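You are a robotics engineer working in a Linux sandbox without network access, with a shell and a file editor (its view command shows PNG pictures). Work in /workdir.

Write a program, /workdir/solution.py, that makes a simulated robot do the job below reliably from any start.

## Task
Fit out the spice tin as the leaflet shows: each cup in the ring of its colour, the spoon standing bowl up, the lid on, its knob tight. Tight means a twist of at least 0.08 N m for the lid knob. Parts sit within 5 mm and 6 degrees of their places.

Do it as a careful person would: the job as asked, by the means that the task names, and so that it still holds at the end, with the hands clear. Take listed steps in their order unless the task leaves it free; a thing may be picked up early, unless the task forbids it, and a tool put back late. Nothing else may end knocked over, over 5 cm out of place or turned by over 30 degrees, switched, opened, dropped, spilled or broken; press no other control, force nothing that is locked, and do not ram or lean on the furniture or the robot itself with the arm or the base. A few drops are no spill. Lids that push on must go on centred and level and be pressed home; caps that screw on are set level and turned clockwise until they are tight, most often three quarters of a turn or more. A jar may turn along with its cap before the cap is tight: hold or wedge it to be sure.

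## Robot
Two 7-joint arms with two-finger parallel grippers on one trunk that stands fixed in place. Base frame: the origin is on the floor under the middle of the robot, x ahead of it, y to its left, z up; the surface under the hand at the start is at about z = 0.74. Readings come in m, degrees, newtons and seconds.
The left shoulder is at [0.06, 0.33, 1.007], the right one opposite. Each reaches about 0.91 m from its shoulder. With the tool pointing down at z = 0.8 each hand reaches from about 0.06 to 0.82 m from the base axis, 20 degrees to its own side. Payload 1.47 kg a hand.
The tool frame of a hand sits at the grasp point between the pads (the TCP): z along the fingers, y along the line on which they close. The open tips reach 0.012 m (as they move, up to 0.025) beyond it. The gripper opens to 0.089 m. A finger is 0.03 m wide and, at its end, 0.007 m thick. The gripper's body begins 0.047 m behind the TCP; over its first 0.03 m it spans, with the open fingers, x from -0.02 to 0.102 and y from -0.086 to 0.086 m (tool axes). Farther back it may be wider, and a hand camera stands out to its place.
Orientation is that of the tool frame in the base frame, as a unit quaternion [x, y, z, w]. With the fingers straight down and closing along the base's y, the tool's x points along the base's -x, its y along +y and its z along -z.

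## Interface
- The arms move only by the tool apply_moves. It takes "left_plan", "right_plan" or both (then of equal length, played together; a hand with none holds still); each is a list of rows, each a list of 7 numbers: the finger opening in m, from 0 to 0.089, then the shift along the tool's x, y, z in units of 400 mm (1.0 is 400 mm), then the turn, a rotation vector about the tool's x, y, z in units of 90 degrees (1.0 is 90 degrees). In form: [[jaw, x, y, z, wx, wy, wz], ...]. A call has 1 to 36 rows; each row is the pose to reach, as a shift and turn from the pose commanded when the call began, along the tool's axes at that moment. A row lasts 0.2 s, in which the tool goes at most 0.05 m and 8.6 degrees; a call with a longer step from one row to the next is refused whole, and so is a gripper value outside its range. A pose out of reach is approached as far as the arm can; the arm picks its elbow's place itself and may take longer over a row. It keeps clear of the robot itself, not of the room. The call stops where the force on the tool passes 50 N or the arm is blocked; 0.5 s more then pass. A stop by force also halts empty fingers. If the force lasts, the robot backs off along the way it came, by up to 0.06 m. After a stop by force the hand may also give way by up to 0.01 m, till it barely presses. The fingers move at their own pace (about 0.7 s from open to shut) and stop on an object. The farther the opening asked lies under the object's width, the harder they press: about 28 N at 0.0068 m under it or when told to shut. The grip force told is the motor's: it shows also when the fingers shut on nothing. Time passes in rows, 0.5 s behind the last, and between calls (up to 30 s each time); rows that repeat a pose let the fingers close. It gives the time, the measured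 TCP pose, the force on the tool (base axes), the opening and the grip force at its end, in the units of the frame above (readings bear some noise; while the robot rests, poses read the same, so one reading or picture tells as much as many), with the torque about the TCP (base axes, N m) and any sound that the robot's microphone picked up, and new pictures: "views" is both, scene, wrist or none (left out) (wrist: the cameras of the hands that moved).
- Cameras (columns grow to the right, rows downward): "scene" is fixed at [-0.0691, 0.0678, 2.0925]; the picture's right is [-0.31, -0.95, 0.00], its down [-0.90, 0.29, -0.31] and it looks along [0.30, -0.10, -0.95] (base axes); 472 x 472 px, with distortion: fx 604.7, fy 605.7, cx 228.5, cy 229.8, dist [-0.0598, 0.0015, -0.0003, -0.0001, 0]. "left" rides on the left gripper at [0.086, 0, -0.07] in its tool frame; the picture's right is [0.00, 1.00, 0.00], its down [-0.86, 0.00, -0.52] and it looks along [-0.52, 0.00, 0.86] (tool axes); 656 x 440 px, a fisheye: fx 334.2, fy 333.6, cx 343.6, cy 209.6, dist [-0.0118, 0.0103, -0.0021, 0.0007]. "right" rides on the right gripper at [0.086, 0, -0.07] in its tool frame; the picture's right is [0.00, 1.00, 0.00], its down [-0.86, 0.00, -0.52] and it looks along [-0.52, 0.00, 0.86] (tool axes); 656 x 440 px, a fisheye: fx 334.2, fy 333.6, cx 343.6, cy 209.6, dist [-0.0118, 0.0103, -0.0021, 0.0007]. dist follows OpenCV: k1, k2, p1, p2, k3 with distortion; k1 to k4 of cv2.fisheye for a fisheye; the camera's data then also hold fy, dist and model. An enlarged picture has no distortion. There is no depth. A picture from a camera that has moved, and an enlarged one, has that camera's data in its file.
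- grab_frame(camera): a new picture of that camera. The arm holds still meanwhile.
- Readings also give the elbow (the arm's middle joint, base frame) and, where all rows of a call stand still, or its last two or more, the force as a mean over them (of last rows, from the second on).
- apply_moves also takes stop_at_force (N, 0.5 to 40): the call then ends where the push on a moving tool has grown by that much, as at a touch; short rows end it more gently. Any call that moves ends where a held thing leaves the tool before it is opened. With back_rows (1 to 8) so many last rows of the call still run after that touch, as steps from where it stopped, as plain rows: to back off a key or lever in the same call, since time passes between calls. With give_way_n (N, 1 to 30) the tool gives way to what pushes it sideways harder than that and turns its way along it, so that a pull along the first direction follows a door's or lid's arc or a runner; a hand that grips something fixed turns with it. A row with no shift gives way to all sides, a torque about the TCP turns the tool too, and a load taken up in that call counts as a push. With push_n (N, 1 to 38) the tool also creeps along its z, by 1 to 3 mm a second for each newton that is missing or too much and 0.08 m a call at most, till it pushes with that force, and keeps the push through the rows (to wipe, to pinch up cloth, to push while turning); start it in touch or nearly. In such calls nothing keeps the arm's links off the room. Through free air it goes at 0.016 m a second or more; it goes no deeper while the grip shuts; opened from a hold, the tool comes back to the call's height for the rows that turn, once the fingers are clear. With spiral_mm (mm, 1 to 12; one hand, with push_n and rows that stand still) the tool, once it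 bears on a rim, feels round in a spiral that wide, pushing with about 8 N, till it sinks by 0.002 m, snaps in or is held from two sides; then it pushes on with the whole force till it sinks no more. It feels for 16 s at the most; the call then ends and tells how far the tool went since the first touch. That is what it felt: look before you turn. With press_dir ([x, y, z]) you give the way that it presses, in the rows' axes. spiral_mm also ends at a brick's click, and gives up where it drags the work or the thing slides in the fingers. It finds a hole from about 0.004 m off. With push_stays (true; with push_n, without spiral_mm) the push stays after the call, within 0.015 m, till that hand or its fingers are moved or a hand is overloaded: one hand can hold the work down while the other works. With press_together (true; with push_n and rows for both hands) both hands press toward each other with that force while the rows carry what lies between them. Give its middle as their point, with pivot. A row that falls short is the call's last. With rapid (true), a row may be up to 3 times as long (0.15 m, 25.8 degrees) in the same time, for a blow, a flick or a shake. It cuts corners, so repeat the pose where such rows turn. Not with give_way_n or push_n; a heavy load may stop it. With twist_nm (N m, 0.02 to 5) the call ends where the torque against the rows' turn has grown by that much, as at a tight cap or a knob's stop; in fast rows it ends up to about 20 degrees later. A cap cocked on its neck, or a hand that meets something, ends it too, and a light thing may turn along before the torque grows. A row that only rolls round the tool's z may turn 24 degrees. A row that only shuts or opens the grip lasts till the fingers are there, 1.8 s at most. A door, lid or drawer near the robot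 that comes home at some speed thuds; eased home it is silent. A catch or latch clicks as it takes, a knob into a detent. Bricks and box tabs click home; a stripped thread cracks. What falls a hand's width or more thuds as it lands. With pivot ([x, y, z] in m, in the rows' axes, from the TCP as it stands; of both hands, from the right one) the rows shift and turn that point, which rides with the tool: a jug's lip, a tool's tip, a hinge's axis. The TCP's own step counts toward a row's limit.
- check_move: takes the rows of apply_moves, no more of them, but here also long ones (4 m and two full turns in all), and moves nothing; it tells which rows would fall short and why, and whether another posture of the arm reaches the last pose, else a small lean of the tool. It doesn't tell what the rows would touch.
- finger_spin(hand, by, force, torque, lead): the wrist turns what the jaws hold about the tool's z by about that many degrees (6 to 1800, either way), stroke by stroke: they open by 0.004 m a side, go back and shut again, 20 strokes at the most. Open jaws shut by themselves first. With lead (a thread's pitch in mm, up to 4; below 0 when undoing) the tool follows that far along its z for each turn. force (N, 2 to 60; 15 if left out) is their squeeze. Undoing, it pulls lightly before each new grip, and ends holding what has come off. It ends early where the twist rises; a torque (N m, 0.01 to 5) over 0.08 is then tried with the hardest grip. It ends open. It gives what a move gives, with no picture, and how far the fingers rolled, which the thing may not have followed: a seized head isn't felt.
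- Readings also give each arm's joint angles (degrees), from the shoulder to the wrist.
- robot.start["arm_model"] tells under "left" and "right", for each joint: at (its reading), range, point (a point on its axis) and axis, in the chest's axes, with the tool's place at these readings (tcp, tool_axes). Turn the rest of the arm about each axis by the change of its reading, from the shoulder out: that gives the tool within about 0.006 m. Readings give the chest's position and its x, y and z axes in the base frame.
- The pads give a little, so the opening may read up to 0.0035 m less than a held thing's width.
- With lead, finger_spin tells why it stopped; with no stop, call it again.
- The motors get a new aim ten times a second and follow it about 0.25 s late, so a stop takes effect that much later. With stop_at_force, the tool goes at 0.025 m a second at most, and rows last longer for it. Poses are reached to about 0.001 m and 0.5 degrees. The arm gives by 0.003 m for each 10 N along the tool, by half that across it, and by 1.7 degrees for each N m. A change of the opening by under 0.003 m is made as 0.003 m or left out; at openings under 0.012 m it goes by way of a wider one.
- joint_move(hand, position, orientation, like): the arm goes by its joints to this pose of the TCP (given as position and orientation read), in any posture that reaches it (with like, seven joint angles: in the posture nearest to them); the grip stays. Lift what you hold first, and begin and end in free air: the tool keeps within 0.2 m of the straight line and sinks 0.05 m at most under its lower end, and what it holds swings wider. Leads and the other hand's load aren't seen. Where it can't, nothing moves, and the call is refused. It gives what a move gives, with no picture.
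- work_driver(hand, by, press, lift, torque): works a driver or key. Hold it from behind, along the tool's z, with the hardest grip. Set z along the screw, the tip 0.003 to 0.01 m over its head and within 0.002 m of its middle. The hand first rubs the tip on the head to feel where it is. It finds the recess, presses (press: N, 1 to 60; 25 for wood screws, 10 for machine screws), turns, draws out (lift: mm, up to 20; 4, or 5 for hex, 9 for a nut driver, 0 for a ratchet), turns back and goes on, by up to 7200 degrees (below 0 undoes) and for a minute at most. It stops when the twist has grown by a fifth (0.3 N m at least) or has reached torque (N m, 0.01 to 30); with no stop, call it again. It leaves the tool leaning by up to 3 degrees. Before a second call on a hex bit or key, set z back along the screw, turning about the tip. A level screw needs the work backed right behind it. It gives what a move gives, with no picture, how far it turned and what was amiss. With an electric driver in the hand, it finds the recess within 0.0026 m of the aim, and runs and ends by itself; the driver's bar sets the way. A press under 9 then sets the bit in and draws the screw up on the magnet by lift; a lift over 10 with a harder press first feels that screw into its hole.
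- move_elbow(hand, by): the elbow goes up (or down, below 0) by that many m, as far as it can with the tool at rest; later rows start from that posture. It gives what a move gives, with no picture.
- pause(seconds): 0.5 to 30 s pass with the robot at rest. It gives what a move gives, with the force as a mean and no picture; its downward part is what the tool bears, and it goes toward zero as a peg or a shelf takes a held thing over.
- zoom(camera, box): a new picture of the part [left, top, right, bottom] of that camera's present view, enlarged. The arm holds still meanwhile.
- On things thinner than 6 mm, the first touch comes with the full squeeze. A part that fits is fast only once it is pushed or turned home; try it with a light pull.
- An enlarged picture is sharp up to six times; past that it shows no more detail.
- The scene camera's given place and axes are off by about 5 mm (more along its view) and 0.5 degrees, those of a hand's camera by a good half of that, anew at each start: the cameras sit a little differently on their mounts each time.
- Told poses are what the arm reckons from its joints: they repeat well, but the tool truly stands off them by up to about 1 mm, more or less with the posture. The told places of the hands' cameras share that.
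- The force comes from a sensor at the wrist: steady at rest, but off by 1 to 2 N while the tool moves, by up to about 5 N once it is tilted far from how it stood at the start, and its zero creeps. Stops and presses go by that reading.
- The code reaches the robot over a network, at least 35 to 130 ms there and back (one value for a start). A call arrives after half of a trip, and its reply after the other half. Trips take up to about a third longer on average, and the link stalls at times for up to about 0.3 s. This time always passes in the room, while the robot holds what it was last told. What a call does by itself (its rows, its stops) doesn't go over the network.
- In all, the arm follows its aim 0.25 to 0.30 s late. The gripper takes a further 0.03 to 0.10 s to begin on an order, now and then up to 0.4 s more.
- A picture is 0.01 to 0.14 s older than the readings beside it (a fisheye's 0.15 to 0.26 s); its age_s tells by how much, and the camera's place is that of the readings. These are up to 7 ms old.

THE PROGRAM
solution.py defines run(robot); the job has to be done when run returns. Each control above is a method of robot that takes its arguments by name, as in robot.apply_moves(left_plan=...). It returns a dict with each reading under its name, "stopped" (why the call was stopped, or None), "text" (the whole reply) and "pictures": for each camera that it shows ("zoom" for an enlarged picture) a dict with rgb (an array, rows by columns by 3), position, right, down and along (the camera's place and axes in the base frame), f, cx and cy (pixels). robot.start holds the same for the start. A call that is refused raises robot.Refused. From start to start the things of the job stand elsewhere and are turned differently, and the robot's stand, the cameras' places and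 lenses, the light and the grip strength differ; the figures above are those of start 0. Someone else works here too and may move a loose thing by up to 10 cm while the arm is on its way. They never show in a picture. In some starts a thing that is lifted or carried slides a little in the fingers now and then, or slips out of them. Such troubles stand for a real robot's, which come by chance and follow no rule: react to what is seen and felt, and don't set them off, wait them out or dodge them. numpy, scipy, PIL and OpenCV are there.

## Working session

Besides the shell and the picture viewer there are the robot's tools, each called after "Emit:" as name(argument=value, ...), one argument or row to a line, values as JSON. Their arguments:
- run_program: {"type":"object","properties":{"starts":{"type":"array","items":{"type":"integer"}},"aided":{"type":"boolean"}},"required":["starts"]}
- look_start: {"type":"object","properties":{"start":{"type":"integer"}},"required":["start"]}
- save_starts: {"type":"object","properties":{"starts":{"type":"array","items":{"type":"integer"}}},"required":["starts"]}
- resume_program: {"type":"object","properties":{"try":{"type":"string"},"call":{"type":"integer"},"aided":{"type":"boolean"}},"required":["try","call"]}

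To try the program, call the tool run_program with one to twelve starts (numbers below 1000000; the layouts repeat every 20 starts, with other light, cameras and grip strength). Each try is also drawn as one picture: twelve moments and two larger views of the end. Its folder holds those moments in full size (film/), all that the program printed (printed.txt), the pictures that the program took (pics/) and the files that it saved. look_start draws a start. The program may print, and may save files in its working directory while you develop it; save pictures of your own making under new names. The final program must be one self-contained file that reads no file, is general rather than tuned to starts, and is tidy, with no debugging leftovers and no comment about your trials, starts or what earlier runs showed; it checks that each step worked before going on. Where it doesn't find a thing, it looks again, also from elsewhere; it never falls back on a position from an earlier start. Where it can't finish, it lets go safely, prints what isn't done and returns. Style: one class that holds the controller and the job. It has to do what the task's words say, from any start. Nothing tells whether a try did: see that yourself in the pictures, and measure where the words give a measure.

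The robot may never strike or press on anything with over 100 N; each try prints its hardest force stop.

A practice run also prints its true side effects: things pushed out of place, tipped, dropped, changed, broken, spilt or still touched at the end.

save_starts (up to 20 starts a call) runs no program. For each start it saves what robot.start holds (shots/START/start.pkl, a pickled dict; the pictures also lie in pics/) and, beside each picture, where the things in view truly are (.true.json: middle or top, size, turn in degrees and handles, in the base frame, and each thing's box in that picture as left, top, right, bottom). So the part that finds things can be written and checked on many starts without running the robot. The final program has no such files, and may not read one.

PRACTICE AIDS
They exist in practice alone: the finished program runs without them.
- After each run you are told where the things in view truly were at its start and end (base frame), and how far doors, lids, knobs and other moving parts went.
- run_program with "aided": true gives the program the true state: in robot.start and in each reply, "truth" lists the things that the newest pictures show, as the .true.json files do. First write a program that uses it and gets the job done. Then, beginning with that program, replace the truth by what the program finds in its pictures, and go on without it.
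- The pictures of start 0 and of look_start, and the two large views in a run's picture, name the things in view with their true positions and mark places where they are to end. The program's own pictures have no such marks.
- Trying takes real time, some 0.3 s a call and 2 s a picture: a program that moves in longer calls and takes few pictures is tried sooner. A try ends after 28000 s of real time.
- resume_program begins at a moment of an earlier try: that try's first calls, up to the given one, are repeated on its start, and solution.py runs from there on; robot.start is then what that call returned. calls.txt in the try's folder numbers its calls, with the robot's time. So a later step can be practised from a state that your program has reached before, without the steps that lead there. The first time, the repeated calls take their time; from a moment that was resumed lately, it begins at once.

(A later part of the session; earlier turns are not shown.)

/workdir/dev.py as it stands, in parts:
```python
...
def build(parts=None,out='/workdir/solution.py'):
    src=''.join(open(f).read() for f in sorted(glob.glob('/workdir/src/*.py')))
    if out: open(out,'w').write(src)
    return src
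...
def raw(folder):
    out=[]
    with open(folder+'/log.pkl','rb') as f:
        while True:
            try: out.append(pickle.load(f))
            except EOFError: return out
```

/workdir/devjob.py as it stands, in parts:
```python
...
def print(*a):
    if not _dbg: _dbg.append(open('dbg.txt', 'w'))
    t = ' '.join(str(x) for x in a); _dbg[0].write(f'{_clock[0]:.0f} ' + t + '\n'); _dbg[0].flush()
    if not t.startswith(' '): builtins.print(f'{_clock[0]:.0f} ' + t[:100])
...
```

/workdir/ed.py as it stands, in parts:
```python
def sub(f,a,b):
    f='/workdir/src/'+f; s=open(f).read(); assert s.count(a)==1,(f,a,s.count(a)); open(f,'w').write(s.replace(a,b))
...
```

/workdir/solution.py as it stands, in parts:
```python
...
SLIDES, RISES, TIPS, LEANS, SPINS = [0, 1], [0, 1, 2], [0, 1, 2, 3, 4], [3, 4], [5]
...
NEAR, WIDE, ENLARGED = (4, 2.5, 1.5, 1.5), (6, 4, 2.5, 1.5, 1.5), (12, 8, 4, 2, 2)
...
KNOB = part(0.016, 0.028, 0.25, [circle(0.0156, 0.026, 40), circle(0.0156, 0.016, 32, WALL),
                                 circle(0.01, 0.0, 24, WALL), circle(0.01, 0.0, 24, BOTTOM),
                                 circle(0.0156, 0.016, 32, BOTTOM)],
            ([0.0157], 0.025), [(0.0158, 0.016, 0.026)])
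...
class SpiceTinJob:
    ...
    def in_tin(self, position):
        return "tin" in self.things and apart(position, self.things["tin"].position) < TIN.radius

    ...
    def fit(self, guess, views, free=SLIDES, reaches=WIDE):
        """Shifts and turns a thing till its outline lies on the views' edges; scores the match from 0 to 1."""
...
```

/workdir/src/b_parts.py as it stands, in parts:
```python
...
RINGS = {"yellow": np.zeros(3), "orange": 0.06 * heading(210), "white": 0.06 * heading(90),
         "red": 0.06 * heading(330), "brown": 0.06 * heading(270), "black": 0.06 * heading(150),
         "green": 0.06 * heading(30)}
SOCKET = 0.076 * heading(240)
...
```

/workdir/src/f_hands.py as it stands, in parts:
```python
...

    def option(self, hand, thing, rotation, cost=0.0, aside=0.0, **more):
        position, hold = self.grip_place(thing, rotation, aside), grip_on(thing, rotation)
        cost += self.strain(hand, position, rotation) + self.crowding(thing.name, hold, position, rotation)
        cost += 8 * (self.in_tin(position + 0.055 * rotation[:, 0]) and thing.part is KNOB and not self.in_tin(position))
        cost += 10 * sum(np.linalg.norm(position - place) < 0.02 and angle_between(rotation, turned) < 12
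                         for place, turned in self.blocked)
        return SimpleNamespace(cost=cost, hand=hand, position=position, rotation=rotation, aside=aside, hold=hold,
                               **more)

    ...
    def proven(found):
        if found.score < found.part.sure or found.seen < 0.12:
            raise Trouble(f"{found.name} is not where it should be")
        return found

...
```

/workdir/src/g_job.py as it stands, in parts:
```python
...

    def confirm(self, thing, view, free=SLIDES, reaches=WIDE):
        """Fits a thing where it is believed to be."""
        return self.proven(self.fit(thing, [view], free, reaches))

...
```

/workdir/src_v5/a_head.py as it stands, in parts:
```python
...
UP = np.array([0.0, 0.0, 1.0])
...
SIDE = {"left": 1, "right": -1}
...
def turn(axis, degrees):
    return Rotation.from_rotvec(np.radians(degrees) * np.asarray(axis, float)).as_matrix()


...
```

Emit:
run_program(
  starts=[310,311,312,313,316,319],
  aided=true,
)

```text
start 310: the program ran to its end; ended at 674 s after 313 calls; force stops 0; side effects: none; picture: runs/048_start310/film.png
truly, at the start (base frame, m): cup frame middle [0.555, 0.154, 0.757], turned 92.0 degrees; turmeric cup middle [0.37, -0.297, 0.771], turned -91.0 degrees; chilli cup middle [0.365, -0.026, 0.771], turned -92.0 degrees; cardamom cup middle [0.385, -0.394, 0.771], turned 31.0 degrees; salt cup middle [0.393, 0.168, 0.771], turned 31.0 degrees; peppercorn cup middle [0.394, -0.11, 0.771], turned -90.0 degrees; masala cup middle [0.357, 0.059, 0.771], turned -15.0 degrees; clove cup middle [0.394, -0.198, 0.771], turned -90.0 degrees; spice spoon middle [0.461, -0.235, 0.777], turned -90.0 degrees; spice tin lid middle [0.556, -0.355, 0.763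], turned -90.0 degrees; lid knob middle [0.461, 0.018, 0.763], turned -90.0 degrees; spice tin middle [0.556, -0.11, 0.78], turned -90.0 degrees; spice board middle [0.506, -0.11, 0.751], turned -90.0 degrees
truly, at the end (base frame, m): cup frame middle [0.556, -0.11, 0.76], turned -90.0 degrees; turmeric cup middle [0.371, -0.297, 0.771], turned -91.0 degrees; chilli cup middle [0.366, -0.026, 0.771], turned -92.0 degrees; cardamom cup middle [0.386, -0.394, 0.771], turned 31.0 degrees; salt cup middle [0.393, 0.168, 0.771], turned 31.0 degrees; peppercorn cup middle [0.395, -0.11, 0.771], turned -90.0 degrees; masala cup middle [0.358, 0.059, 0.771], turned -15.0 degrees; clove cup middle [0.395, -0.198, 0.771], turned -90.0 degrees; spice spoon middle [0.459, -0.235, 0.777], turned -93.0 degrees; spice tin lid middle [0.558, -0.11, 0.813], turned -73.0 degrees; lid knob middle [0.558, -0.11, 0.829], turned -129.0 degrees
78 DROP frame 15 20 ([0.521, -0.001, 0.806], 36, 0.115)
78 Step 'frame': test drop.
208 DROP lid 6 10 ([0.557, -0.228, 0.802], 25, 0.118)
208 Step 'lid': test drop.
315 Step 'knob': knob is not where it should be.
421 set down knob [0.455 0.015 0.749]
467 DROP knob 14 20 ([0.509, -0.05, 0.827], 0, 0.078)
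467 Step 'knob': test drop.
674 Not done: yellow, orange, white, red, brown, black, green

start 311: the program ran to its end; ended at 467 s after 249 calls; force stops 0; side effects: none; picture: runs/048_start311/film.png
truly, at the start (base frame, m): cup frame middle [0.556, 0.18, 0.757], turned -90.0 degrees; turmeric cup middle [0.394, -0.236, 0.771], turned -90.0 degrees; chilli cup middle [0.352, 0.074, 0.771], turned -104.0 degrees; cardamom cup middle [0.411, -0.338, 0.771], turned 116.0 degrees; salt cup middle [0.393, 0.275, 0.771], turned -15.0 degrees; peppercorn cup middle [0.364, -0.048, 0.771], turned -60.0 degrees; masala cup middle [0.432, 0.183, 0.771], turned 96.0 degrees; clove cup middle [0.362, -0.155, 0.771], turned 46.0 degrees; spice spoon middle [0.461, -0.185, 0.777], turned -90.0 degrees; spice tin lid middle [0.556, -0.305, 0.763], turned -90.0 degrees; lid knob middle [0.461, 0.068, 0.763], turned -90.0 degrees; spice board middle [0.506, -0.06, 0.751], turned -90.0 degrees; spice tin middle [0.556, -0.06, 0.78], turned -90.0 degrees
truly, at the end (base frame, m): cup frame middle [0.557, -0.06, 0.76], turned -90.0 degrees; turmeric cup middle [0.395, -0.236, 0.771], turned -90.0 degrees; chilli cup middle [0.353, 0.074, 0.771], turned -104.0 degrees; cardamom cup middle [0.412, -0.338, 0.771], turned 116.0 degrees; salt cup middle [0.394, 0.275, 0.771], turned -15.0 degrees; peppercorn cup middle [0.365, -0.048, 0.771], turned -60.0 degrees; masala cup middle [0.433, 0.183, 0.771], turned 96.0 degrees; clove cup middle [0.363, -0.155, 0.771], turned 46.0 degrees; spice tin lid middle [0.558, -0.059, 0.813], turned -90.0 degrees; lid knob middle [0.558, -0.059, 0.829], turned -66.0 degrees
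74 DROP frame 6 10 ([0.556, 0.027, 0.819], 0, 0.087)
74 Step 'frame': test drop.
189 DROP lid 2 10 ([0.557, -0.275, 0.763], 0, 0.215)
189 Step 'lid': test drop.
285 DROP knob 4 20 ([0.473, 0.051, 0.763], 0, 0.138)
285 Step 'knob': test drop.
467 Not done: yellow, orange, white, red, brown, black, green

start 312: the program ran to its end; ended at 555 s after 267 calls; force stops 0; side effects: none; picture: runs/048_start312/film.png
truly, at the start (base frame, m): cup frame middle [0.606, 0.23, 0.757], turned -90.0 degrees; turmeric cup middle [0.391, -0.213, 0.769], turned -68.0 degrees; chilli cup middle [0.428, 0.101, 0.771], turned -6.0 degrees; cardamom cup middle [0.42, -0.322, 0.771], turned -38.0 degrees; salt cup middle [0.43, 0.331, 0.771], turned 162.0 degrees; peppercorn cup middle [0.452, 0.018, 0.771], turned 27.0 degrees; masala cup middle [0.444, 0.166, 0.771], turned -90.0 degrees; clove cup middle [0.444, -0.098, 0.771], turned -90.0 degrees; spice spoon middle [0.511, -0.135, 0.777], turned -90.0 degrees; spice tin lid middle [0.606, -0.255, 0.763], turned -90.0 degrees; lid knob middle [0.511, 0.118, 0.763], turned -90.0 degrees; spice board middle [0.556, -0.01, 0.751], turned -90.0 degrees; spice tin middle [0.606, -0.01, 0.78], turned -90.0 degrees; yellow napkin middle [0.726, 0.515, 0.756], its own corners [[0.766, 0.55, 0.741], [0.81, 0.447, 0.75], [0.732, 0.386, 0.741], [0.593, 0.623, 0.741]], 34% lying open
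truly, at the end (base frame, m): cup frame middle [0.607, -0.011, 0.76], turned -90.0 degrees; turmeric cup middle [0.39, -0.213, 0.768], turned -68.0 degrees; chilli cup middle [0.428, 0.101, 0.771], turned -6.0 degrees; cardamom cup middle [0.421, -0.322, 0.771], turned -38.0 degrees; salt cup middle [0.43, 0.331, 0.771], turned 162.0 degrees; peppercorn cup middle [0.452, 0.018, 0.771], turned 27.0 degrees; masala cup middle [0.444, 0.166, 0.771], turned -90.0 degrees; clove cup middle [0.445, -0.098, 0.771], turned -90.0 degrees; spice spoon middle [0.512, -0.135, 0.777], turned -90.0 degrees; spice tin lid middle [0.607, -0.011, 0.813], turned -88.0 degrees; lid knob middle [0.607, -0.011, 0.829], turned -143.0 degrees
77 DROP frame 7 10 ([0.606, 0.032, 0.811], 36, 0.042)
77 Step 'frame': test drop.
210 DROP lid 4 11 ([0.606, -0.181, 0.795], 19, 0.172)
210 Step 'lid': test drop.
338 DROP knob 14 20 ([0.575, 0.035, 0.827], 0, 0.054)
338 Step 'knob': test drop.
555 Not done: yellow, orange, white, red, brown, black, green

start 313: the program ran to its end; ended at 561 s after 283 calls; force stops 0; side effects: none; picture: runs/048_start313/film.png
truly, at the start (base frame, m): cup frame middle [0.556, 0.28, 0.757], turned -90.0 degrees; turmeric cup middle [0.394, -0.136, 0.771], turned -90.0 degrees; chilli cup middle [0.394, 0.128, 0.771], turned -90.0 degrees; cardamom cup middle [0.373, -0.219, 0.771], turned 147.0 degrees; salt cup middle [0.373, 0.33, 0.771], turned -18.0 degrees; peppercorn cup middle [0.394, 0.04, 0.771], turned -90.0 degrees; masala cup middle [0.382, 0.242, 0.771], turned -156.0 degrees; clove cup middle [0.394, -0.048, 0.771], turned -90.0 degrees; spice spoon middle [0.461, -0.085, 0.777], turned -90.0 degrees; spice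 tin lid middle [0.552, -0.234, 0.763], turned -94.0 degrees; lid knob middle [0.461, 0.168, 0.763], turned -90.0 degrees; spice tin middle [0.556, 0.04, 0.78], turned -90.0 degrees; spice board middle [0.506, 0.04, 0.751], turned -90.0 degrees; yellow napkin middle [0.676, 0.565, 0.756], its own corners [[0.717, 0.6, 0.741], [0.76, 0.497, 0.75], [0.683, 0.436, 0.741], [0.544, 0.672, 0.741]], 34% lying open; spice tin leaflet middle [0.827, 0.02, 0.873], turned -76.0 degrees
truly, at the end (base frame, m): cup frame middle [0.557, 0.039, 0.76], turned -90.0 degrees; turmeric cup middle [0.395, -0.136, 0.771], turned -90.0 degrees; chilli cup middle [0.395, 0.128, 0.771], turned -90.0 degrees; cardamom cup middle [0.374, -0.219, 0.771], turned 147.0 degrees; salt cup middle [0.374, 0.33, 0.771], turned -18.0 degrees; peppercorn cup middle [0.395, 0.04, 0.771], turned -90.0 degrees; masala cup middle [0.383, 0.242, 0.771], turned -156.0 degrees; clove cup middle [0.395, -0.048, 0.771], turned -90.0 degrees; spice spoon middle [0.462, -0.085, 0.777], turned -90.0 degrees; spice tin lid middle [0.558, 0.039, 0.813], turned -94.0 degrees; lid knob middle [0.558, 0.039, 0.829], turned -88.0 degrees
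83 DROP frame 7 10 ([0.557, 0.091, 0.813], 38, 0.051)
83 Step 'frame': test drop.
216 DROP lid 2 11 ([0.554, -0.201, 0.763], 0, 0.241)
216 Step 'lid': test drop.
316 DROP knob 4 20 ([0.478, 0.145, 0.763], 0, 0.131)
316 Step 'knob': test drop.
367 Step 'knob': knob is not where it should be.
561 Not done: yellow, orange, white, red, brown, black, green

start 316: the program ran to its end; ended at 501 s after 253 calls; force stops 0; side effects: none; picture: runs/048_start316/film.png
truly, at the start (base frame, m): cup frame middle [0.444, 0.197, 0.757], turned 6.0 degrees; turmeric cup middle [0.294, -0.338, 0.771], turned -4.0 degrees; chilli cup middle [0.294, 0.078, 0.771], turned -90.0 degrees; cardamom cup middle [0.317, -0.224, 0.771], turned 178.0 degrees; salt cup middle [0.239, 0.241, 0.768], turned -127.0 degrees; peppercorn cup middle [0.261, -0.021, 0.771], turned -123.0 degrees; masala cup middle [0.294, 0.166, 0.771], turned -90.0 degrees; clove cup middle [0.253, -0.115, 0.771], turned 117.0 degrees; spice spoon middle [0.361, -0.135, 0.777], turned -90.0 degrees; spice tin lid middle [0.456, -0.255, 0.763], turned -90.0 degrees; lid knob middle [0.26, 0.339, 0.763], turned 153.0 degrees; spice tin middle [0.456, -0.01, 0.78], turned -90.0 degrees; spice tin leaflet middle [0.714, -0.12, 0.873], turned -99.0 degrees; spice board middle [0.406, -0.01, 0.751], turned -90.0 degrees
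truly, at the end (base frame, m): cup frame middle [0.458, -0.012, 0.76], turned -90.0 degrees; turmeric cup middle [0.294, -0.338, 0.771], turned -4.0 degrees; chilli cup middle [0.295, 0.078, 0.771], turned -90.0 degrees; cardamom cup middle [0.317, -0.224, 0.771], turned 178.0 degrees; salt cup middle [0.239, 0.24, 0.768], turned -127.0 degrees; peppercorn cup middle [0.261, -0.021, 0.771], turned -123.0 degrees; masala cup middle [0.295, 0.166, 0.771], turned -90.0 degrees; clove cup middle [0.253, -0.115, 0.771], turned 117.0 degrees; spice spoon middle [0.36, -0.138, 0.777], turned -91.0 degrees; spice tin lid middle [0.457, -0.012, 0.813], turned -56.0 degrees; lid knob middle [0.457, -0.012, 0.829], turned 25.0 degrees; yellow napkin middle [0.576, 0.515, 0.756], its own corners [[0.617, 0.55, 0.741], [0.66, 0.447, 0.75], [0.583, 0.386, 0.741], [0.444, 0.622, 0.741]], 34% lying open
77 DROP frame 3 16 ([0.453, 0.166, 0.757], 0, 0.175)
77 Step 'frame': test drop.
184 DROP lid 6 10 ([0.461, -0.131, 0.801], 24, 0.12)
184 Step 'lid': test drop.
312 DROP knob 9 20 ([0.333, 0.211, 0.763], 0, 0.254)
312 Step 'knob': test drop.
501 Not done: yellow, orange, white, red, brown, black, green

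start 319: the program ran to its end; ended at 467 s after 261 calls; force stops 0; side effects: none; picture: runs/048_start319/film.png
truly, at the start (base frame, m): cup frame middle [0.563, 0.057, 0.757], turned -176.0 degrees; turmeric cup middle [0.398, -0.381, 0.771], turned 140.0 degrees; chilli cup middle [0.394, -0.072, 0.771], turned -90.0 degrees; cardamom cup middle [0.368, -0.508, 0.771], turned 146.0 degrees; salt cup middle [0.394, 0.176, 0.771], turned 165.0 degrees; peppercorn cup middle [0.379, -0.185, 0.771], turned 174.0 degrees; masala cup middle [0.353, 0.095, 0.771], turned 102.0 degrees; clove cup middle [0.398, -0.262, 0.771], turned 29.0 degrees; spice spoon middle [0.461, -0.285, 0.777], turned -90.0 degrees; spice tin lid middle [0.556, -0.405, 0.763], turned -90.0 degrees; lid knob middle [0.43, 0.084, 0.763], turned -106.0 degrees; spice tin middle [0.556, -0.16, 0.78], turned -90.0 degrees; spice board middle [0.506, -0.16, 0.751], turned -90.0 degrees
truly, at the end (base frame, m): cup frame middle [0.557, -0.16, 0.76], turned -90.0 degrees; turmeric cup middle [0.399, -0.381, 0.771], turned 140.0 degrees; cardamom cup middle [0.369, -0.508, 0.771], turned 146.0 degrees; salt cup middle [0.395, 0.176, 0.771], turned 165.0 degrees; peppercorn cup middle [0.38, -0.185, 0.771], turned 174.0 degrees; masala cup middle [0.354, 0.095, 0.771], turned 102.0 degrees; clove cup middle [0.399, -0.262, 0.771], turned 29.0 degrees; spice spoon middle [0.462, -0.285, 0.777], turned -90.0 degrees; spice tin lid middle [0.558, -0.16, 0.813], turned -87.0 degrees; lid knob middle [0.558, -0.16, 0.829], turned -1.0 degrees
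72 DROP frame 3 14 ([0.562, 0.025, 0.757], 0, 0.185)
72 Step 'frame': test drop.
168 DROP lid 3 11 ([0.558, -0.356, 0.763], 0, 0.196)
168 Step 'lid': test drop.
267 DROP knob 14 20 ([0.505, -0.058, 0.763], 0, 0.114)
267 Step 'knob': test drop.
322 set down knob [ 0.485 -0.015  0.749]
467 Not done: yellow, orange, white, red, brown, black, green
```

```bash
cd /workdir && awk 'length>120{print FILENAME": "FNR}' src/*.py; python3 - <<'E'
from ed import *
sub('f_hands.py','''        cost += 8 * (self.in_tin(position + 0.055 * rotation[:, 0]) and thing.part is KNOB and not self.in_tin(position))
''','''        if thing.part is KNOB and not self.in_tin(position):
            cost += 8 * self.in_tin(position + 0.055 * rotation[:, 0])
''')
sub('f_hands.py','''    def option(self, hand, thing, rotation, cost=0.0, aside=0.0, **more):
''','''    def option(self, hand, thing, rotation, cost=0.0, aside=0.0, **more):
        """A grip with its cost, which grows if the tin would hide the knob or if the like has failed before."""
''')
sub('g_job.py','''    def confirm(self, thing, view, free=SLIDES, reaches=WIDE):
        """Fits a thing where it is believed to be."""
        return self.proven(self.fit(thing, [view], free, reaches))''','''    def confirm(self, thing, view, free=SLIDES):
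        """Fits a thing where it is believed to be."""
        return self.proven(self.fit(thing, [view], free))''')
E
rm -rf src_v6; cp -r src src_v6; python3 mk.py; python3 -m py_compile solution.py
```

```text
src/f_hands.py: 64
```

Emit:
run_program(
  starts=[412,413,414,415,416,417,418,419,420,421,422,423],
  aided=true,
)

```text
start 412: the program ran to its end; ended at 495 s after 296 calls; force stops 0; side effects: none; picture: runs/049_start412/film.png
truly, at the start (base frame, m): cup frame middle [0.606, 0.23, 0.757], turned -90.0 degrees; turmeric cup middle [0.391, -0.213, 0.769], turned -68.0 degrees; chilli cup middle [0.428, 0.101, 0.771], turned -6.0 degrees; cardamom cup middle [0.42, -0.322, 0.771], turned -38.0 degrees; salt cup middle [0.43, 0.331, 0.771], turned 162.0 degrees; peppercorn cup middle [0.452, 0.018, 0.771], turned 27.0 degrees; masala cup middle [0.444, 0.166, 0.771], turned -90.0 degrees; clove cup middle [0.444, -0.098, 0.771], turned -90.0 degrees; spice spoon middle [0.511, -0.135, 0.777], turned -90.0 degrees; spice tin lid middle [0.606, -0.255, 0.763], turned -90.0 degrees; lid knob middle [0.511, 0.118, 0.763], turned -90.0 degrees; spice tin middle [0.606, -0.01, 0.78], turned -90.0 degrees; spice board middle [0.556, -0.01, 0.751], turned -90.0 degrees; spice tin leaflet middle [0.905, -0.064, 0.873], turned -97.0 degrees
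truly, at the end (base frame, m): cup frame middle [0.608, -0.012, 0.76], turned -91.0 degrees; turmeric cup middle [0.608, -0.012, 0.774], turned -67.0 degrees; chilli cup middle [0.659, -0.042, 0.774], turned -7.0 degrees; cardamom cup middle [0.66, 0.018, 0.774], turned -39.0 degrees; salt cup middle [0.608, 0.048, 0.774], turned 162.0 degrees; peppercorn cup middle [0.557, 0.018, 0.774], turned 26.0 degrees; masala cup middle [0.555, -0.041, 0.774], turned -120.0 degrees; clove cup middle [0.608, -0.071, 0.774], turned -105.0 degrees; spice spoon middle [0.569, -0.077, 0.78], turned -90.0 degrees; spice tin lid middle [0.607, -0.011, 0.813], turned -87.0 degrees; lid knob middle [0.607, -0.011, 0.829], turned 61.0 degrees
495 The spice tin is fitted out.

start 413: the program ran to its end; ended at 497 s after 288 calls; force stops 0; side effects: none; picture: runs/049_start413/film.png
truly, at the start (base frame, m): cup frame middle [0.556, 0.28, 0.757], turned -90.0 degrees; turmeric cup middle [0.394, -0.136, 0.771], turned -90.0 degrees; chilli cup middle [0.394, 0.128, 0.771], turned -90.0 degrees; cardamom cup middle [0.373, -0.219, 0.771], turned 147.0 degrees; salt cup middle [0.373, 0.33, 0.771], turned -18.0 degrees; peppercorn cup middle [0.394, 0.04, 0.771], turned -90.0 degrees; masala cup middle [0.382, 0.242, 0.771], turned -156.0 degrees; clove cup middle [0.394, -0.048, 0.771], turned -90.0 degrees; spice spoon middle [0.461, -0.085, 0.777], turned -90.0 degrees; spice tin lid middle [0.552, -0.234, 0.763], turned -94.0 degrees; lid knob middle [0.461, 0.168, 0.763], turned -90.0 degrees; spice tin middle [0.556, 0.04, 0.78], turned -90.0 degrees; spice board middle [0.506, 0.04, 0.751], turned -90.0 degrees; yellow napkin middle [0.676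, 0.565, 0.756], its own corners [[0.717, 0.6, 0.741], [0.76, 0.497, 0.75], [0.683, 0.436, 0.741], [0.544, 0.672, 0.741]], 34% lying open
truly, at the end (base frame, m): cup frame middle [0.558, 0.039, 0.76], turned -89.0 degrees; turmeric cup middle [0.558, 0.039, 0.774], turned -90.0 degrees; chilli cup middle [0.61, 0.01, 0.774], turned -60.0 degrees; cardamom cup middle [0.609, 0.07, 0.774], turned 148.0 degrees; salt cup middle [0.556, 0.099, 0.774], turned -17.0 degrees; peppercorn cup middle [0.505, 0.068, 0.774], turned -89.0 degrees; masala cup middle [0.506, 0.008, 0.774], turned -155.0 degrees; clove cup middle [0.558, -0.02, 0.774], turned -105.0 degrees; spice spoon middle [0.521, -0.027, 0.78], turned -90.0 degrees; spice tin lid middle [0.556, 0.039, 0.813], turned -92.0 degrees; lid knob middle [0.556, 0.039, 0.829], turned 62.0 degrees
497 The spice tin is fitted out.

start 414: the program ran to its end; ended at 545 s after 321 calls; force stops 0; side effects: none; picture: runs/049_start414/film.png
truly, at the start (base frame, m): cup frame middle [0.556, 0.18, 0.757], turned -90.0 degrees; turmeric cup middle [0.383, -0.402, 0.771], turned -102.0 degrees; chilli cup middle [0.361, 0.198, 0.771], turned -83.0 degrees; cardamom cup middle [0.394, -0.324, 0.771], turned -90.0 degrees; salt cup middle [0.39, 0.281, 0.771], turned -149.0 degrees; peppercorn cup middle [0.394, -0.06, 0.771], turned -90.0 degrees; masala cup middle [0.363, 0.125, 0.771], turned 24.0 degrees; clove cup middle [0.379, -0.221, 0.771], turned 86.0 degrees; spice spoon middle [0.461, -0.185, 0.777], turned -90.0 degrees; spice tin lid middle [0.556, -0.305, 0.763], turned -90.0 degrees; lid knob middle [0.461, 0.068, 0.763], turned -90.0 degrees; spice tin middle [0.556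, -0.06, 0.78], turned -90.0 degrees; spice board middle [0.506, -0.06, 0.751], turned -90.0 degrees; yellow napkin middle [0.676, 0.465, 0.756], its own corners [[0.716, 0.5, 0.741], [0.76, 0.397, 0.75], [0.682, 0.336, 0.741], [0.543, 0.573, 0.741]], 34% lying open
truly, at the end (base frame, m): cup frame middle [0.56, -0.059, 0.76], turned -90.0 degrees; turmeric cup middle [0.559, -0.06, 0.774], turned -103.0 degrees; chilli cup middle [0.611, -0.089, 0.774], turned -82.0 degrees; cardamom cup middle [0.613, -0.029, 0.774], turned -89.0 degrees; salt cup middle [0.558, 0.001, 0.774], turned -149.0 degrees; peppercorn cup middle [0.507, -0.03, 0.774], turned -89.0 degrees; masala cup middle [0.507, -0.09, 0.774], turned -6.0 degrees; clove cup middle [0.559, -0.12, 0.774], turned 72.0 degrees; spice spoon middle [0.522, -0.125, 0.78], turned -90.0 degrees; spice tin lid middle [0.558, -0.059, 0.813], turned -87.0 degrees; lid knob middle [0.558, -0.059, 0.829], turned 112.0 degrees
220 Step 'brown': it has slipped out of the fingers.
220 Step 'brown': the right arm was stopped: stopped in row 1 (right hand): the held thing left the tool
545 The spice tin is fitted out.

start 415: the program ran to its end; ended at 544 s after 345 calls; force stops 0; side effects: none; picture: runs/049_start415/film.png
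truly, at the start (base frame, m): cup frame middle [0.506, 0.13, 0.757], turned -90.0 degrees; turmeric cup middle [0.344, -0.286, 0.771], turned -90.0 degrees; chilli cup middle [0.327, -0.033, 0.771], turned 52.0 degrees; cardamom cup middle [0.29, -0.379, 0.768], turned 25.0 degrees; salt cup middle [0.306, 0.208, 0.771], turned 171.0 degrees; peppercorn cup middle [0.344, -0.11, 0.771], turned -90.0 degrees; masala cup middle [0.292, 0.068, 0.769], turned 102.0 degrees; clove cup middle [0.326, -0.192, 0.771], turned 42.0 degrees; spice spoon middle [0.411, -0.235, 0.777], turned -90.0 degrees; spice tin lid middle [0.506, -0.355, 0.763], turned -90.0 degrees; lid knob middle [0.375, 0.08, 0.763], turned 110.0 degrees; spice tin middle [0.506, -0.11, 0.78], turned -90.0 degrees; spice board middle [0.456, -0.11, 0.751], turned -90.0 degrees; yellow napkin middle [0.626, 0.415, 0.756], its own corners [[0.666, 0.45, 0.741], [0.71, 0.347, 0.75], [0.632, 0.286, 0.741], [0.493, 0.523, 0.741]], 34% lying open; spice tin leaflet middle [0.817, -0.191, 0.873], turned -103.0 degrees
truly, at the end (base frame, m): cup frame middle [0.51, -0.11, 0.76], turned -91.0 degrees; turmeric cup middle [0.509, -0.111, 0.774], turned -90.0 degrees; chilli cup middle [0.562, -0.141, 0.774], turned 68.0 degrees; cardamom cup middle [0.563, -0.081, 0.774], turned -81.0 degrees; salt cup middle [0.51, -0.05, 0.774], turned 163.0 degrees; peppercorn cup middle [0.458, -0.081, 0.774], turned -90.0 degrees; masala cup middle [0.457, -0.141, 0.774], turned 105.0 degrees; clove cup middle [0.51, -0.17, 0.774], turned 42.0 degrees; spice spoon middle [0.471, -0.176, 0.78], turned -90.0 degrees; spice tin lid middle [0.508, -0.11, 0.813], turned -88.0 degrees; lid knob middle [0.508, -0.11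, 0.829], turned -71.0 degrees; yellow napkin middle [0.626, 0.415, 0.756], its own corners [[0.666, 0.45, 0.741], [0.71, 0.347, 0.75], [0.632, 0.286, 0.741], [0.493, 0.523, 0.741]], 34% lying open
153 Step 'white': the right arm was stopped: stopped in row 5 (right hand): the held thing left the tool
310 set down green [ 0.33  -0.225  0.749]
544 The spice tin is fitted out.

start 416: the program ran to its end; ended at 576 s after 354 calls; force stops 0; side effects: none; picture: runs/049_start416/film.png
truly, at the start (base frame, m): cup frame middle [0.444, 0.197, 0.757], turned 6.0 degrees; turmeric cup middle [0.294, -0.338, 0.771], turned -4.0 degrees; chilli cup middle [0.294, 0.078, 0.771], turned -90.0 degrees; cardamom cup middle [0.317, -0.224, 0.771], turned 178.0 degrees; salt cup middle [0.239, 0.241, 0.768], turned -127.0 degrees; peppercorn cup middle [0.261, -0.021, 0.771], turned -123.0 degrees; masala cup middle [0.294, 0.166, 0.771], turned -90.0 degrees; clove cup middle [0.253, -0.115, 0.771], turned 117.0 degrees; spice spoon middle [0.361, -0.135, 0.777], turned -90.0 degrees; spice tin lid middle [0.456, -0.255, 0.763], turned -90.0 degrees; lid knob middle [0.26, 0.339, 0.763], turned 153.0 degrees; spice tin middle [0.456, -0.01, 0.78], turned -90.0 degrees; spice board middle [0.406, -0.01, 0.751], turned -90.0 degrees; spice tin leaflet middle [0.714, -0.12, 0.873], turned -99.0 degrees; yellow napkin middle [0.576, 0.515, 0.756], its own corners [[0.617, 0.55, 0.741], [0.66, 0.447, 0.75], [0.583, 0.386, 0.741], [0.444, 0.622, 0.741]], 34% lying open
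truly, at the end (base frame, m): cup frame middle [0.457, -0.009, 0.76], turned -89.0 degrees; turmeric cup middle [0.457, -0.01, 0.774], turned -4.0 degrees; chilli cup middle [0.509, -0.039, 0.774], turned -90.0 degrees; cardamom cup middle [0.509, 0.022, 0.774], turned 178.0 degrees; salt cup middle [0.456, 0.051, 0.774], turned 158.0 degrees; peppercorn cup middle [0.403, 0.02, 0.774], turned -93.0 degrees; masala cup middle [0.404, -0.039, 0.774], turned -105.0 degrees; clove cup middle [0.457, -0.069, 0.774], turned 117.0 degrees; spice spoon middle [0.419, -0.075, 0.78], turned -90.0 degrees; spice tin lid middle [0.457, -0.011, 0.813], turned -88.0 degrees; lid knob middle [0.457, -0.011, 0.829], turned -35.0 degrees; yellow napkin middle [0.576, 0.515, 0.756], its own corners [[0.617, 0.55, 0.741], [0.66, 0.447, 0.75], [0.583, 0.386, 0.741], [0.444, 0.622, 0.741]], 34% lying open
164 set down white [0.33  0.225 0.749]
353 Step 'lid': lid is not where it should be.
576 The spice tin is fitted out.

start 417: the program ran to its end; ended at 626 s after 356 calls; force stops 0; side effects: none; picture: runs/049_start417/film.png
truly, at the start (base frame, m): cup frame middle [0.556, 0.18, 0.757], turned -90.0 degrees; turmeric cup middle [0.394, -0.236, 0.771], turned -90.0 degrees; chilli cup middle [0.394, 0.028, 0.771], turned -90.0 degrees; cardamom cup middle [0.409, -0.358, 0.771], turned 127.0 degrees; salt cup middle [0.423, 0.208, 0.771], turned -5.0 degrees; peppercorn cup middle [0.394, -0.06, 0.771], turned -90.0 degrees; masala cup middle [0.394, 0.116, 0.771], turned -90.0 degrees; clove cup middle [0.353, -0.14, 0.771], turned 180.0 degrees; spice spoon middle [0.461, -0.185, 0.777], turned -90.0 degrees; spice tin lid middle [0.556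, -0.305, 0.763], turned -90.0 degrees; lid knob middle [0.461, 0.068, 0.763], turned -90.0 degrees; spice board middle [0.506, -0.06, 0.751], turned -90.0 degrees; spice tin middle [0.556, -0.06, 0.78], turned -90.0 degrees
truly, at the end (base frame, m): cup frame middle [0.559, -0.059, 0.76], turned -90.0 degrees; cardamom cup middle [0.611, -0.029, 0.774], turned 128.0 degrees; salt cup middle [0.558, 0.001, 0.774], turned -5.0 degrees; masala cup middle [0.506, -0.089, 0.774], turned -105.0 degrees; clove cup middle [0.558, -0.118, 0.774], turned 180.0 degrees; spice spoon middle [0.521, -0.125, 0.78], turned -90.0 degrees; spice tin lid middle [0.558, -0.06, 0.813], turned -88.0 degrees; lid knob middle [0.558, -0.06, 0.829], turned 108.0 degrees
70 Step 'frame': the left arm was stopped: stopped in row 11 (left hand): the held thing left the tool;
406 Step 'lid': lid is not where it should be.
626 The spice tin is fitted out.

start 418: the program ran to its end; ended at 481 s after 286 calls; force stops 0; side effects: none; picture: runs/049_start418/film.png
truly, at the start (base frame, m): cup frame middle [0.506, 0.13, 0.757], turned -90.0 degrees; turmeric cup middle [0.333, -0.245, 0.771], turned -156.0 degrees; chilli cup middle [0.344, -0.022, 0.771], turned -90.0 degrees; cardamom cup middle [0.31, -0.426, 0.771], turned 75.0 degrees; salt cup middle [0.375, 0.189, 0.771], turned 49.0 degrees; peppercorn cup middle [0.344, -0.11, 0.771], turned -90.0 degrees; masala cup middle [0.344, 0.066, 0.771], turned -90.0 degrees; clove cup middle [0.341, -0.354, 0.771], turned -167.0 degrees; spice spoon middle [0.411, -0.235, 0.777], turned -90.0 degrees; spice tin lid middle [0.506, -0.355, 0.763], turned -90.0 degrees; lid knob middle [0.411, 0.018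, 0.763], turned -90.0 degrees; spice tin middle [0.506, -0.11, 0.78], turned -90.0 degrees; spice board middle [0.456, -0.11, 0.751], turned -90.0 degrees; spice tin leaflet middle [0.812, -0.062, 0.873], turned -106.0 degrees; yellow napkin middle [0.626, 0.415, 0.756], its own corners [[0.666, 0.45, 0.741], [0.71, 0.347, 0.75], [0.632, 0.286, 0.741], [0.493, 0.523, 0.741]], 34% lying open
truly, at the end (base frame, m): cup frame middle [0.508, -0.112, 0.76], turned -90.0 degrees; turmeric cup middle [0.508, -0.112, 0.774], turned -156.0 degrees; chilli cup middle [0.56, -0.142, 0.774], turned -75.0 degrees; cardamom cup middle [0.56, -0.081, 0.774], turned 75.0 degrees; salt cup middle [0.508, -0.051, 0.774], turned 48.0 degrees; peppercorn cup middle [0.456, -0.083, 0.774], turned -90.0 degrees; masala cup middle [0.456, -0.142, 0.774], turned -105.0 degrees; clove cup middle [0.508, -0.171, 0.774], turned -166.0 degrees; spice spoon middle [0.471, -0.179, 0.78], turned -91.0 degrees; spice tin lid middle [0.508, -0.109, 0.813], turned -89.0 degrees; lid knob middle [0.508, -0.109, 0.829], turned 103.0 degrees; yellow napkin middle [0.626, 0.415, 0.756], its own corners [[0.666, 0.45, 0.741], [0.71, 0.347, 0.75], [0.632, 0.286, 0.741], [0.493, 0.523, 0.741]], 34% lying open
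481 The spice tin is fitted out.

start 419: the program ran to its end; ended at 513 s after 319 calls; force stops 0; side effects: none; picture: runs/049_start419/film.png
truly, at the start (base frame, m): cup frame middle [0.563, 0.057, 0.757], turned -176.0 degrees; turmeric cup middle [0.398, -0.381, 0.771], turned 140.0 degrees; chilli cup middle [0.394, -0.072, 0.771], turned -90.0 degrees; cardamom cup middle [0.368, -0.508, 0.771], turned 146.0 degrees; salt cup middle [0.394, 0.176, 0.771], turned 165.0 degrees; peppercorn cup middle [0.379, -0.185, 0.771], turned 174.0 degrees; masala cup middle [0.353, 0.095, 0.771], turned 102.0 degrees; clove cup middle [0.398, -0.262, 0.771], turned 29.0 degrees; spice spoon middle [0.461, -0.285, 0.777], turned -90.0 degrees; spice tin lid middle [0.556, -0.405, 0.763], turned -90.0 degrees; lid knob middle [0.43, 0.084, 0.763], turned -106.0 degrees; spice board middle [0.506, -0.16, 0.751], turned -90.0 degrees; spice tin middle [0.556, -0.16, 0.78], turned -90.0 degrees
truly, at the end (base frame, m): cup frame middle [0.557, -0.16, 0.76], turned -90.0 degrees; turmeric cup middle [0.556, -0.16, 0.774], turned 139.0 degrees; chilli cup middle [0.609, -0.19, 0.774], turned -91.0 degrees; cardamom cup middle [0.609, -0.129, 0.774], turned 143.0 degrees; salt cup middle [0.556, -0.1, 0.774], turned 166.0 degrees; peppercorn cup middle [0.505, -0.13, 0.774], turned 174.0 degrees; masala cup middle [0.504, -0.19, 0.774], turned 103.0 degrees; clove cup middle [0.555, -0.22, 0.774], turned -1.0 degrees; spice spoon middle [0.518, -0.225, 0.78], turned -90.0 degrees; spice tin lid middle [0.557, -0.16, 0.813], turned -88.0 degrees; lid knob middle [0.557, -0.16, 0.829], turned 81.0 degrees
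274 Step 'spoon': the right arm was stopped: stopped in row 4 (right hand): the held thing left the tool
513 The spice tin is fitted out.

start 420: the program ran to its end; ended at 479 s after 288 calls; force stops 0; side effects: none; picture: runs/049_start420/film.png
truly, at the start (base frame, m): cup frame middle [0.456, 0.18, 0.757], turned -90.0 degrees; turmeric cup middle [0.253, -0.25, 0.771], turned 149.0 degrees; chilli cup middle [0.301, 0.078, 0.771], turned -93.0 degrees; cardamom cup middle [0.285, -0.39, 0.771], turned 126.0 degrees; salt cup middle [0.261, 0.246, 0.771], turned 64.0 degrees; peppercorn cup middle [0.277, -0.045, 0.771], turned -178.0 degrees; masala cup middle [0.282, 0.16, 0.771], turned 97.0 degrees; clove cup middle [0.276, -0.154, 0.771], turned 74.0 degrees; spice spoon middle [0.361, -0.185, 0.777], turned -90.0 degrees; spice tin lid middle [0.449, -0.317, 0.763], turned -176.0 degrees; lid knob middle [0.361, 0.068, 0.763], turned -90.0 degrees; spice tin middle [0.456, -0.06, 0.78], turned -90.0 degrees; spice board middle [0.406, -0.06, 0.751], turned -90.0 degrees; spice tin leaflet middle [0.73, -0.104, 0.873], turned -99.0 degrees
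truly, at the end (base frame, m): cup frame middle [0.455, -0.058, 0.76], turned -90.0 degrees; turmeric cup middle [0.455, -0.058, 0.774], turned 149.0 degrees; chilli cup middle [0.507, -0.088, 0.774], turned -93.0 degrees; cardamom cup middle [0.508, -0.028, 0.774], turned 126.0 degrees; salt cup middle [0.455, 0.002, 0.774], turned 64.0 degrees; peppercorn cup middle [0.402, -0.028, 0.774], turned -164.0 degrees; masala cup middle [0.403, -0.089, 0.774], turned 51.0 degrees; clove cup middle [0.455, -0.118, 0.774], turned 75.0 degrees; spice spoon middle [0.417, -0.124, 0.78], turned -90.0 degrees; spice tin lid middle [0.457, -0.06, 0.813], turned -173.0 degrees; lid knob middle [0.457, -0.06, 0.829], turned 98.0 degrees; yellow napkin middle [0.576, 0.465, 0.756], its own corners [[0.617, 0.5, 0.741], [0.66, 0.397, 0.75], [0.583, 0.336, 0.741], [0.444, 0.572, 0.741]], 34% lying open
478 The spice tin is fitted out.

start 421: the program ran to its end; ended at 477 s after 286 calls; force stops 0; side effects: none; picture: runs/049_start421/film.png
truly, at the start (base frame, m): cup frame middle [0.556, 0.08, 0.757], turned -90.0 degrees; turmeric cup middle [0.341, -0.323, 0.769], turned 20.0 degrees; chilli cup middle [0.357, -0.069, 0.771], turned -161.0 degrees; cardamom cup middle [0.364, -0.414, 0.771], turned -7.0 degrees; salt cup middle [0.357, 0.168, 0.771], turned -87.0 degrees; peppercorn cup middle [0.394, -0.16, 0.771], turned -90.0 degrees; masala cup middle [0.387, 0.01, 0.771], turned -166.0 degrees; clove cup middle [0.394, -0.248, 0.771], turned -90.0 degrees; spice spoon middle [0.461, -0.285, 0.777], turned -90.0 degrees; spice tin lid middle [0.556, -0.405, 0.763], turned -90.0 degrees; lid knob middle [0.461, -0.032, 0.763], turned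 -90.0 degrees; spice tin middle [0.556, -0.16, 0.78], turned -90.0 degrees; spice board middle [0.506, -0.16, 0.751], turned -90.0 degrees; yellow napkin middle [0.676, 0.365, 0.756], its own corners [[0.716, 0.4, 0.741], [0.76, 0.297, 0.75], [0.682, 0.236, 0.741], [0.543, 0.473, 0.741]], 34% lying open
truly, at the end (base frame, m): cup frame middle [0.559, -0.16, 0.76], turned -90.0 degrees; turmeric cup middle [0.558, -0.159, 0.774], turned 18.0 degrees; chilli cup middle [0.611, -0.19, 0.774], turned -161.0 degrees; cardamom cup middle [0.611, -0.128, 0.774], turned -7.0 degrees; salt cup middle [0.558, -0.099, 0.774], turned -87.0 degrees; peppercorn cup middle [0.507, -0.129, 0.774], turned -91.0 degrees; masala cup middle [0.506, -0.19, 0.774], turned -166.0 degrees; clove cup middle [0.558, -0.219, 0.774], turned -105.0 degrees; spice spoon middle [0.521, -0.226, 0.78], turned -90.0 degrees; spice tin lid middle [0.558, -0.159, 0.813], turned -86.0 degrees; lid knob middle [0.558, -0.159, 0.829], turned 104.0 degrees
476 The spice tin is fitted out.

start 422: the program ran to its end; ended at 475 s after 284 calls; force stops 0; side effects: none; picture: runs/049_start422/film.png
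truly, at the start (base frame, m): cup frame middle [0.556, 0.08, 0.757], turned -90.0 degrees; turmeric cup middle [0.377, -0.354, 0.771], turned -4.0 degrees; chilli cup middle [0.394, -0.072, 0.771], turned -90.0 degrees; cardamom cup middle [0.36, -0.471, 0.771], turned 165.0 degrees; salt cup middle [0.424, 0.057, 0.771], turned 48.0 degrees; peppercorn cup middle [0.37, -0.162, 0.771], turned -113.0 degrees; masala cup middle [0.34, 0.014, 0.768], turned -89.0 degrees; clove cup middle [0.394, -0.248, 0.771], turned -90.0 degrees; spice spoon middle [0.461, -0.285, 0.777], turned -90.0 degrees; spice tin lid middle [0.556, -0.405, 0.763], turned -90.0 degrees; lid knob middle [0.461, -0.032, 0.763], turned -90.0 degrees; spice board middle [0.506, -0.16, 0.751], turned -90.0 degrees; spice tin middle [0.556, -0.16, 0.78], turned -90.0 degrees; yellow napkin middle [0.676, 0.365, 0.756], its own corners [[0.716, 0.4, 0.741], [0.76, 0.297, 0.75], [0.682, 0.236, 0.741], [0.543, 0.473, 0.741]], 34% lying open
truly, at the end (base frame, m): cup frame middle [0.558, -0.161, 0.76], turned -90.0 degrees; salt cup middle [0.557, -0.1, 0.774], turned 45.0 degrees; masala cup middle [0.505, -0.191, 0.774], turned -90.0 degrees; clove cup middle [0.558, -0.22, 0.774], turned -105.0 degrees; spice spoon middle [0.52, -0.227, 0.78], turned -90.0 degrees; lid knob middle [0.558, -0.16, 0.829], turned 96.0 degrees
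475 The spice tin is fitted out.

start 423: the program ran to its end; ended at 577 s after 350 calls; force stops 0; side effects: none; picture: runs/049_start423/film.png
truly, at the start (base frame, m): cup frame middle [0.465, 0.164, 0.757], turned -112.0 degrees; turmeric cup middle [0.276, -0.286, 0.771], turned 1.0 degrees; chilli cup middle [0.259, -0.02, 0.771], turned 36.0 degrees; cardamom cup middle [0.294, -0.374, 0.771], turned -90.0 degrees; salt cup middle [0.253, 0.176, 0.771], turned -59.0 degrees; peppercorn cup middle [0.253, -0.108, 0.771], turned 89.0 degrees; masala cup middle [0.242, 0.084, 0.769], turned 73.0 degrees; clove cup middle [0.294, -0.198, 0.771], turned -90.0 degrees; spice spoon middle [0.361, -0.235, 0.777], turned -90.0 degrees; spice tin lid middle [0.456, -0.355, 0.763], turned -90.0 degrees; lid knob middle [0.361, 0.018, 0.763], turned -90.0 degrees; spice tin leaflet middle [0.754, -0.146, 0.873], turned -70.0 degrees; spice tin middle [0.456, -0.11, 0.78], turned -90.0 degrees; spice board middle [0.406, -0.11, 0.751], turned -90.0 degrees; yellow napkin middle [0.576, 0.415, 0.756], its own corners [[0.616, 0.45, 0.741], [0.66, 0.347, 0.75], [0.582, 0.286, 0.741], [0.443, 0.523, 0.741]], 34% lying open
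truly, at the end (base frame, m): cup frame middle [0.456, -0.107, 0.76], turned -91.0 degrees; turmeric cup middle [0.457, -0.108, 0.774], turned 11.0 degrees; chilli cup middle [0.509, -0.137, 0.774], turned 49.0 degrees; cardamom cup middle [0.509, -0.079, 0.774], turned -90.0 degrees; salt cup middle [0.457, -0.047, 0.774], turned -59.0 degrees; peppercorn cup middle [0.406, -0.076, 0.774], turned 83.0 degrees; masala cup middle [0.403, -0.136, 0.774], turned 74.0 degrees; clove cup middle [0.456, -0.167, 0.774], turned -105.0 degrees; spice spoon middle [0.418, -0.173, 0.78], turned -90.0 degrees; spice tin lid middle [0.458, -0.11, 0.813], turned -89.0 degrees; lid knob middle [0.458, -0.11, 0.829], turned 108.0 degrees; yellow napkin middle [0.576, 0.415, 0.756], its own corners [[0.616, 0.45, 0.741], [0.66, 0.347, 0.75], [0.582, 0.286, 0.741], [0.443, 0.523, 0.741]], 34% lying open
94 Step 'yellow': yellow is not where it should be.
232 Step 'red': the right arm was stopped: stopped in row 2 (right hand): the held thing left the tool; 
577 The spice tin is fitted out.
```

```bash
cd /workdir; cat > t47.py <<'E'
"""verifies aided runs from the last logged truth of each part"""
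from dev import *
exec(build(out=None))
KEY=dict(yellow='turmeric', orange='masala', white='salt', red='chilli', brown='clove', black='peppercorn', green='cardamom')
for run in sorted(sum([glob.glob(f'runs/{r}_*') for r in sys.argv[1:]],[])):
    T={};F=0
    for n,k,o in raw(run):
        if isinstance(o,dict):
            T.update({t['name']:t for t in o.get('truth',[])})
            F=max([F]+[np.linalg.norm(o[h+'_ft_force']) for h in SIDE if h+'_ft_force' in o])
    tin=np.array(T['spice tin']['centre']); fr=T['cup frame']; f=np.array(fr['centre']); R=turn(UP,fr['yaw']+90)
    goal={KEY[c]+' cup':np.r_[(tin+RINGS[c])[:2],.774] for c in RINGS}
    goal.update({'cup frame':np.r_[tin[:2],.76],'spice spoon':np.r_[(tin+SOCKET)[:2],.78],'spice tin lid':np.r_[tin[:2],.813],'lid knob':np.r_[tin[:2],.829]})
    err={n:np.linalg.norm(np.array(T[n]['centre'])-g)*1000 for n,g in goal.items()}; w=max(err,key=err.get)
    rel=max(np.linalg.norm((np.array(T[KEY[c]+' cup']['centre'])-f-R@RINGS[c])[:2]) for c in RINGS)*1000
    tight=[l.split()[-2:] for l in open(run+'/dbg.txt') if '   tight' in l]
    print(run[-3:],f'worst {w} {err[w]:.1f} frame {err["cup frame"]:.1f} cups-in-frame {rel:.1f} tilt {max(T[n]["tilt"] for n in goal)} yaw {fr["yaw"]+90:.0f} F {F:.0f} tight {tight}')
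E
python3 t47.py 049; grep -A8 "Step 'spoon'" runs/049_start419/dbg.txt | cut -c1-130
```

```text
412 worst peppercorn cup 2.8 frame 2.2 cups-in-frame 1.4 tilt 0 yaw -1 F 19 tight [['1426', '0.29']]
413 worst spice spoon 3.2 frame 2.2 cups-in-frame 1.4 tilt 0 yaw 1 F 17 tight [['1423', '0.25']]
414 worst cardamom cup 4.0 frame 3.0 cups-in-frame 2.0 tilt 0 yaw 0 F 18 tight [['1425', '0.15']]
415 worst cardamom cup 4.5 frame 3.2 cups-in-frame 2.0 tilt 0 yaw -1 F 17 tight [['1429', '0.4']]
416 worst peppercorn cup 2.0 frame 1.0 cups-in-frame 1.8 tilt 0 yaw 1 F 16 tight [['1419', '0.21']]
417 worst cardamom cup 3.0 frame 3.0 cups-in-frame 1.4 tilt 0 yaw 0 F 16 tight [['1425', '0.15']]
418 worst spice spoon 4.6 frame 3.2 cups-in-frame 1.0 tilt 0 yaw 0 F 16 tight [['1419', '0.15']]
419 worst cardamom cup 1.4 frame 1.0 cups-in-frame 2.0 tilt 0 yaw 0 F 16 tight [['1427', '0.15']]
420 worst peppercorn cup 3.6 frame 2.8 cups-in-frame 1.0 tilt 0 yaw 0 F 15 tight [['1421', '0.35']]
421 worst cardamom cup 2.9 frame 2.0 cups-in-frame 2.0 tilt 0 yaw 0 F 17 tight [['1426', '0.15']]
422 worst chilli cup 2.9 frame 2.2 cups-in-frame 1.4 tilt 0 yaw 0 F 15 tight [['1428', '0.3']]
423 worst masala cup 4.5 frame 3.2 cups-in-frame 1.8 tilt 0 yaw -1 F 17 tight [['1422', '0.15']]
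274 Step 'spoon': the right arm was stopped: stopped in row 4 (right hand): the held thing left the tool; the commanded pose is no
311    fit frame [ 0.555  -0.1602  0.752 ] tilt 0.0 s 0.76/1.68
311    survey tin [ 0.5555 -0.1599  0.749 ] tilt 0.0 s 0.74/3.30; frame [ 0.555  -0.1602  0.752 ] tilt 0.0 s -1.00/-1.00; black [ 
311    way right 0.0 -90 
323    fit frame [ 0.5557 -0.1606  0.752 ] tilt 0.0 s 0.56/0.23
323    spoon_in [ 0.5176 -0.2263  0.752 ] None
325    spoon_in [ 0.4606 -0.2856  0.749 ] ('spoon [ 0.4599 -0.2861  0.749 ] tilt 1.2 s 0.67/2.92', array([-0. ,  1.2]))
337    fit frame [ 0.5557 -0.1604  0.752 ] tilt 0.0 s 0.64/0.54
342    lower spoon -0.004 [-0.3, -0.1, 0.3]
```

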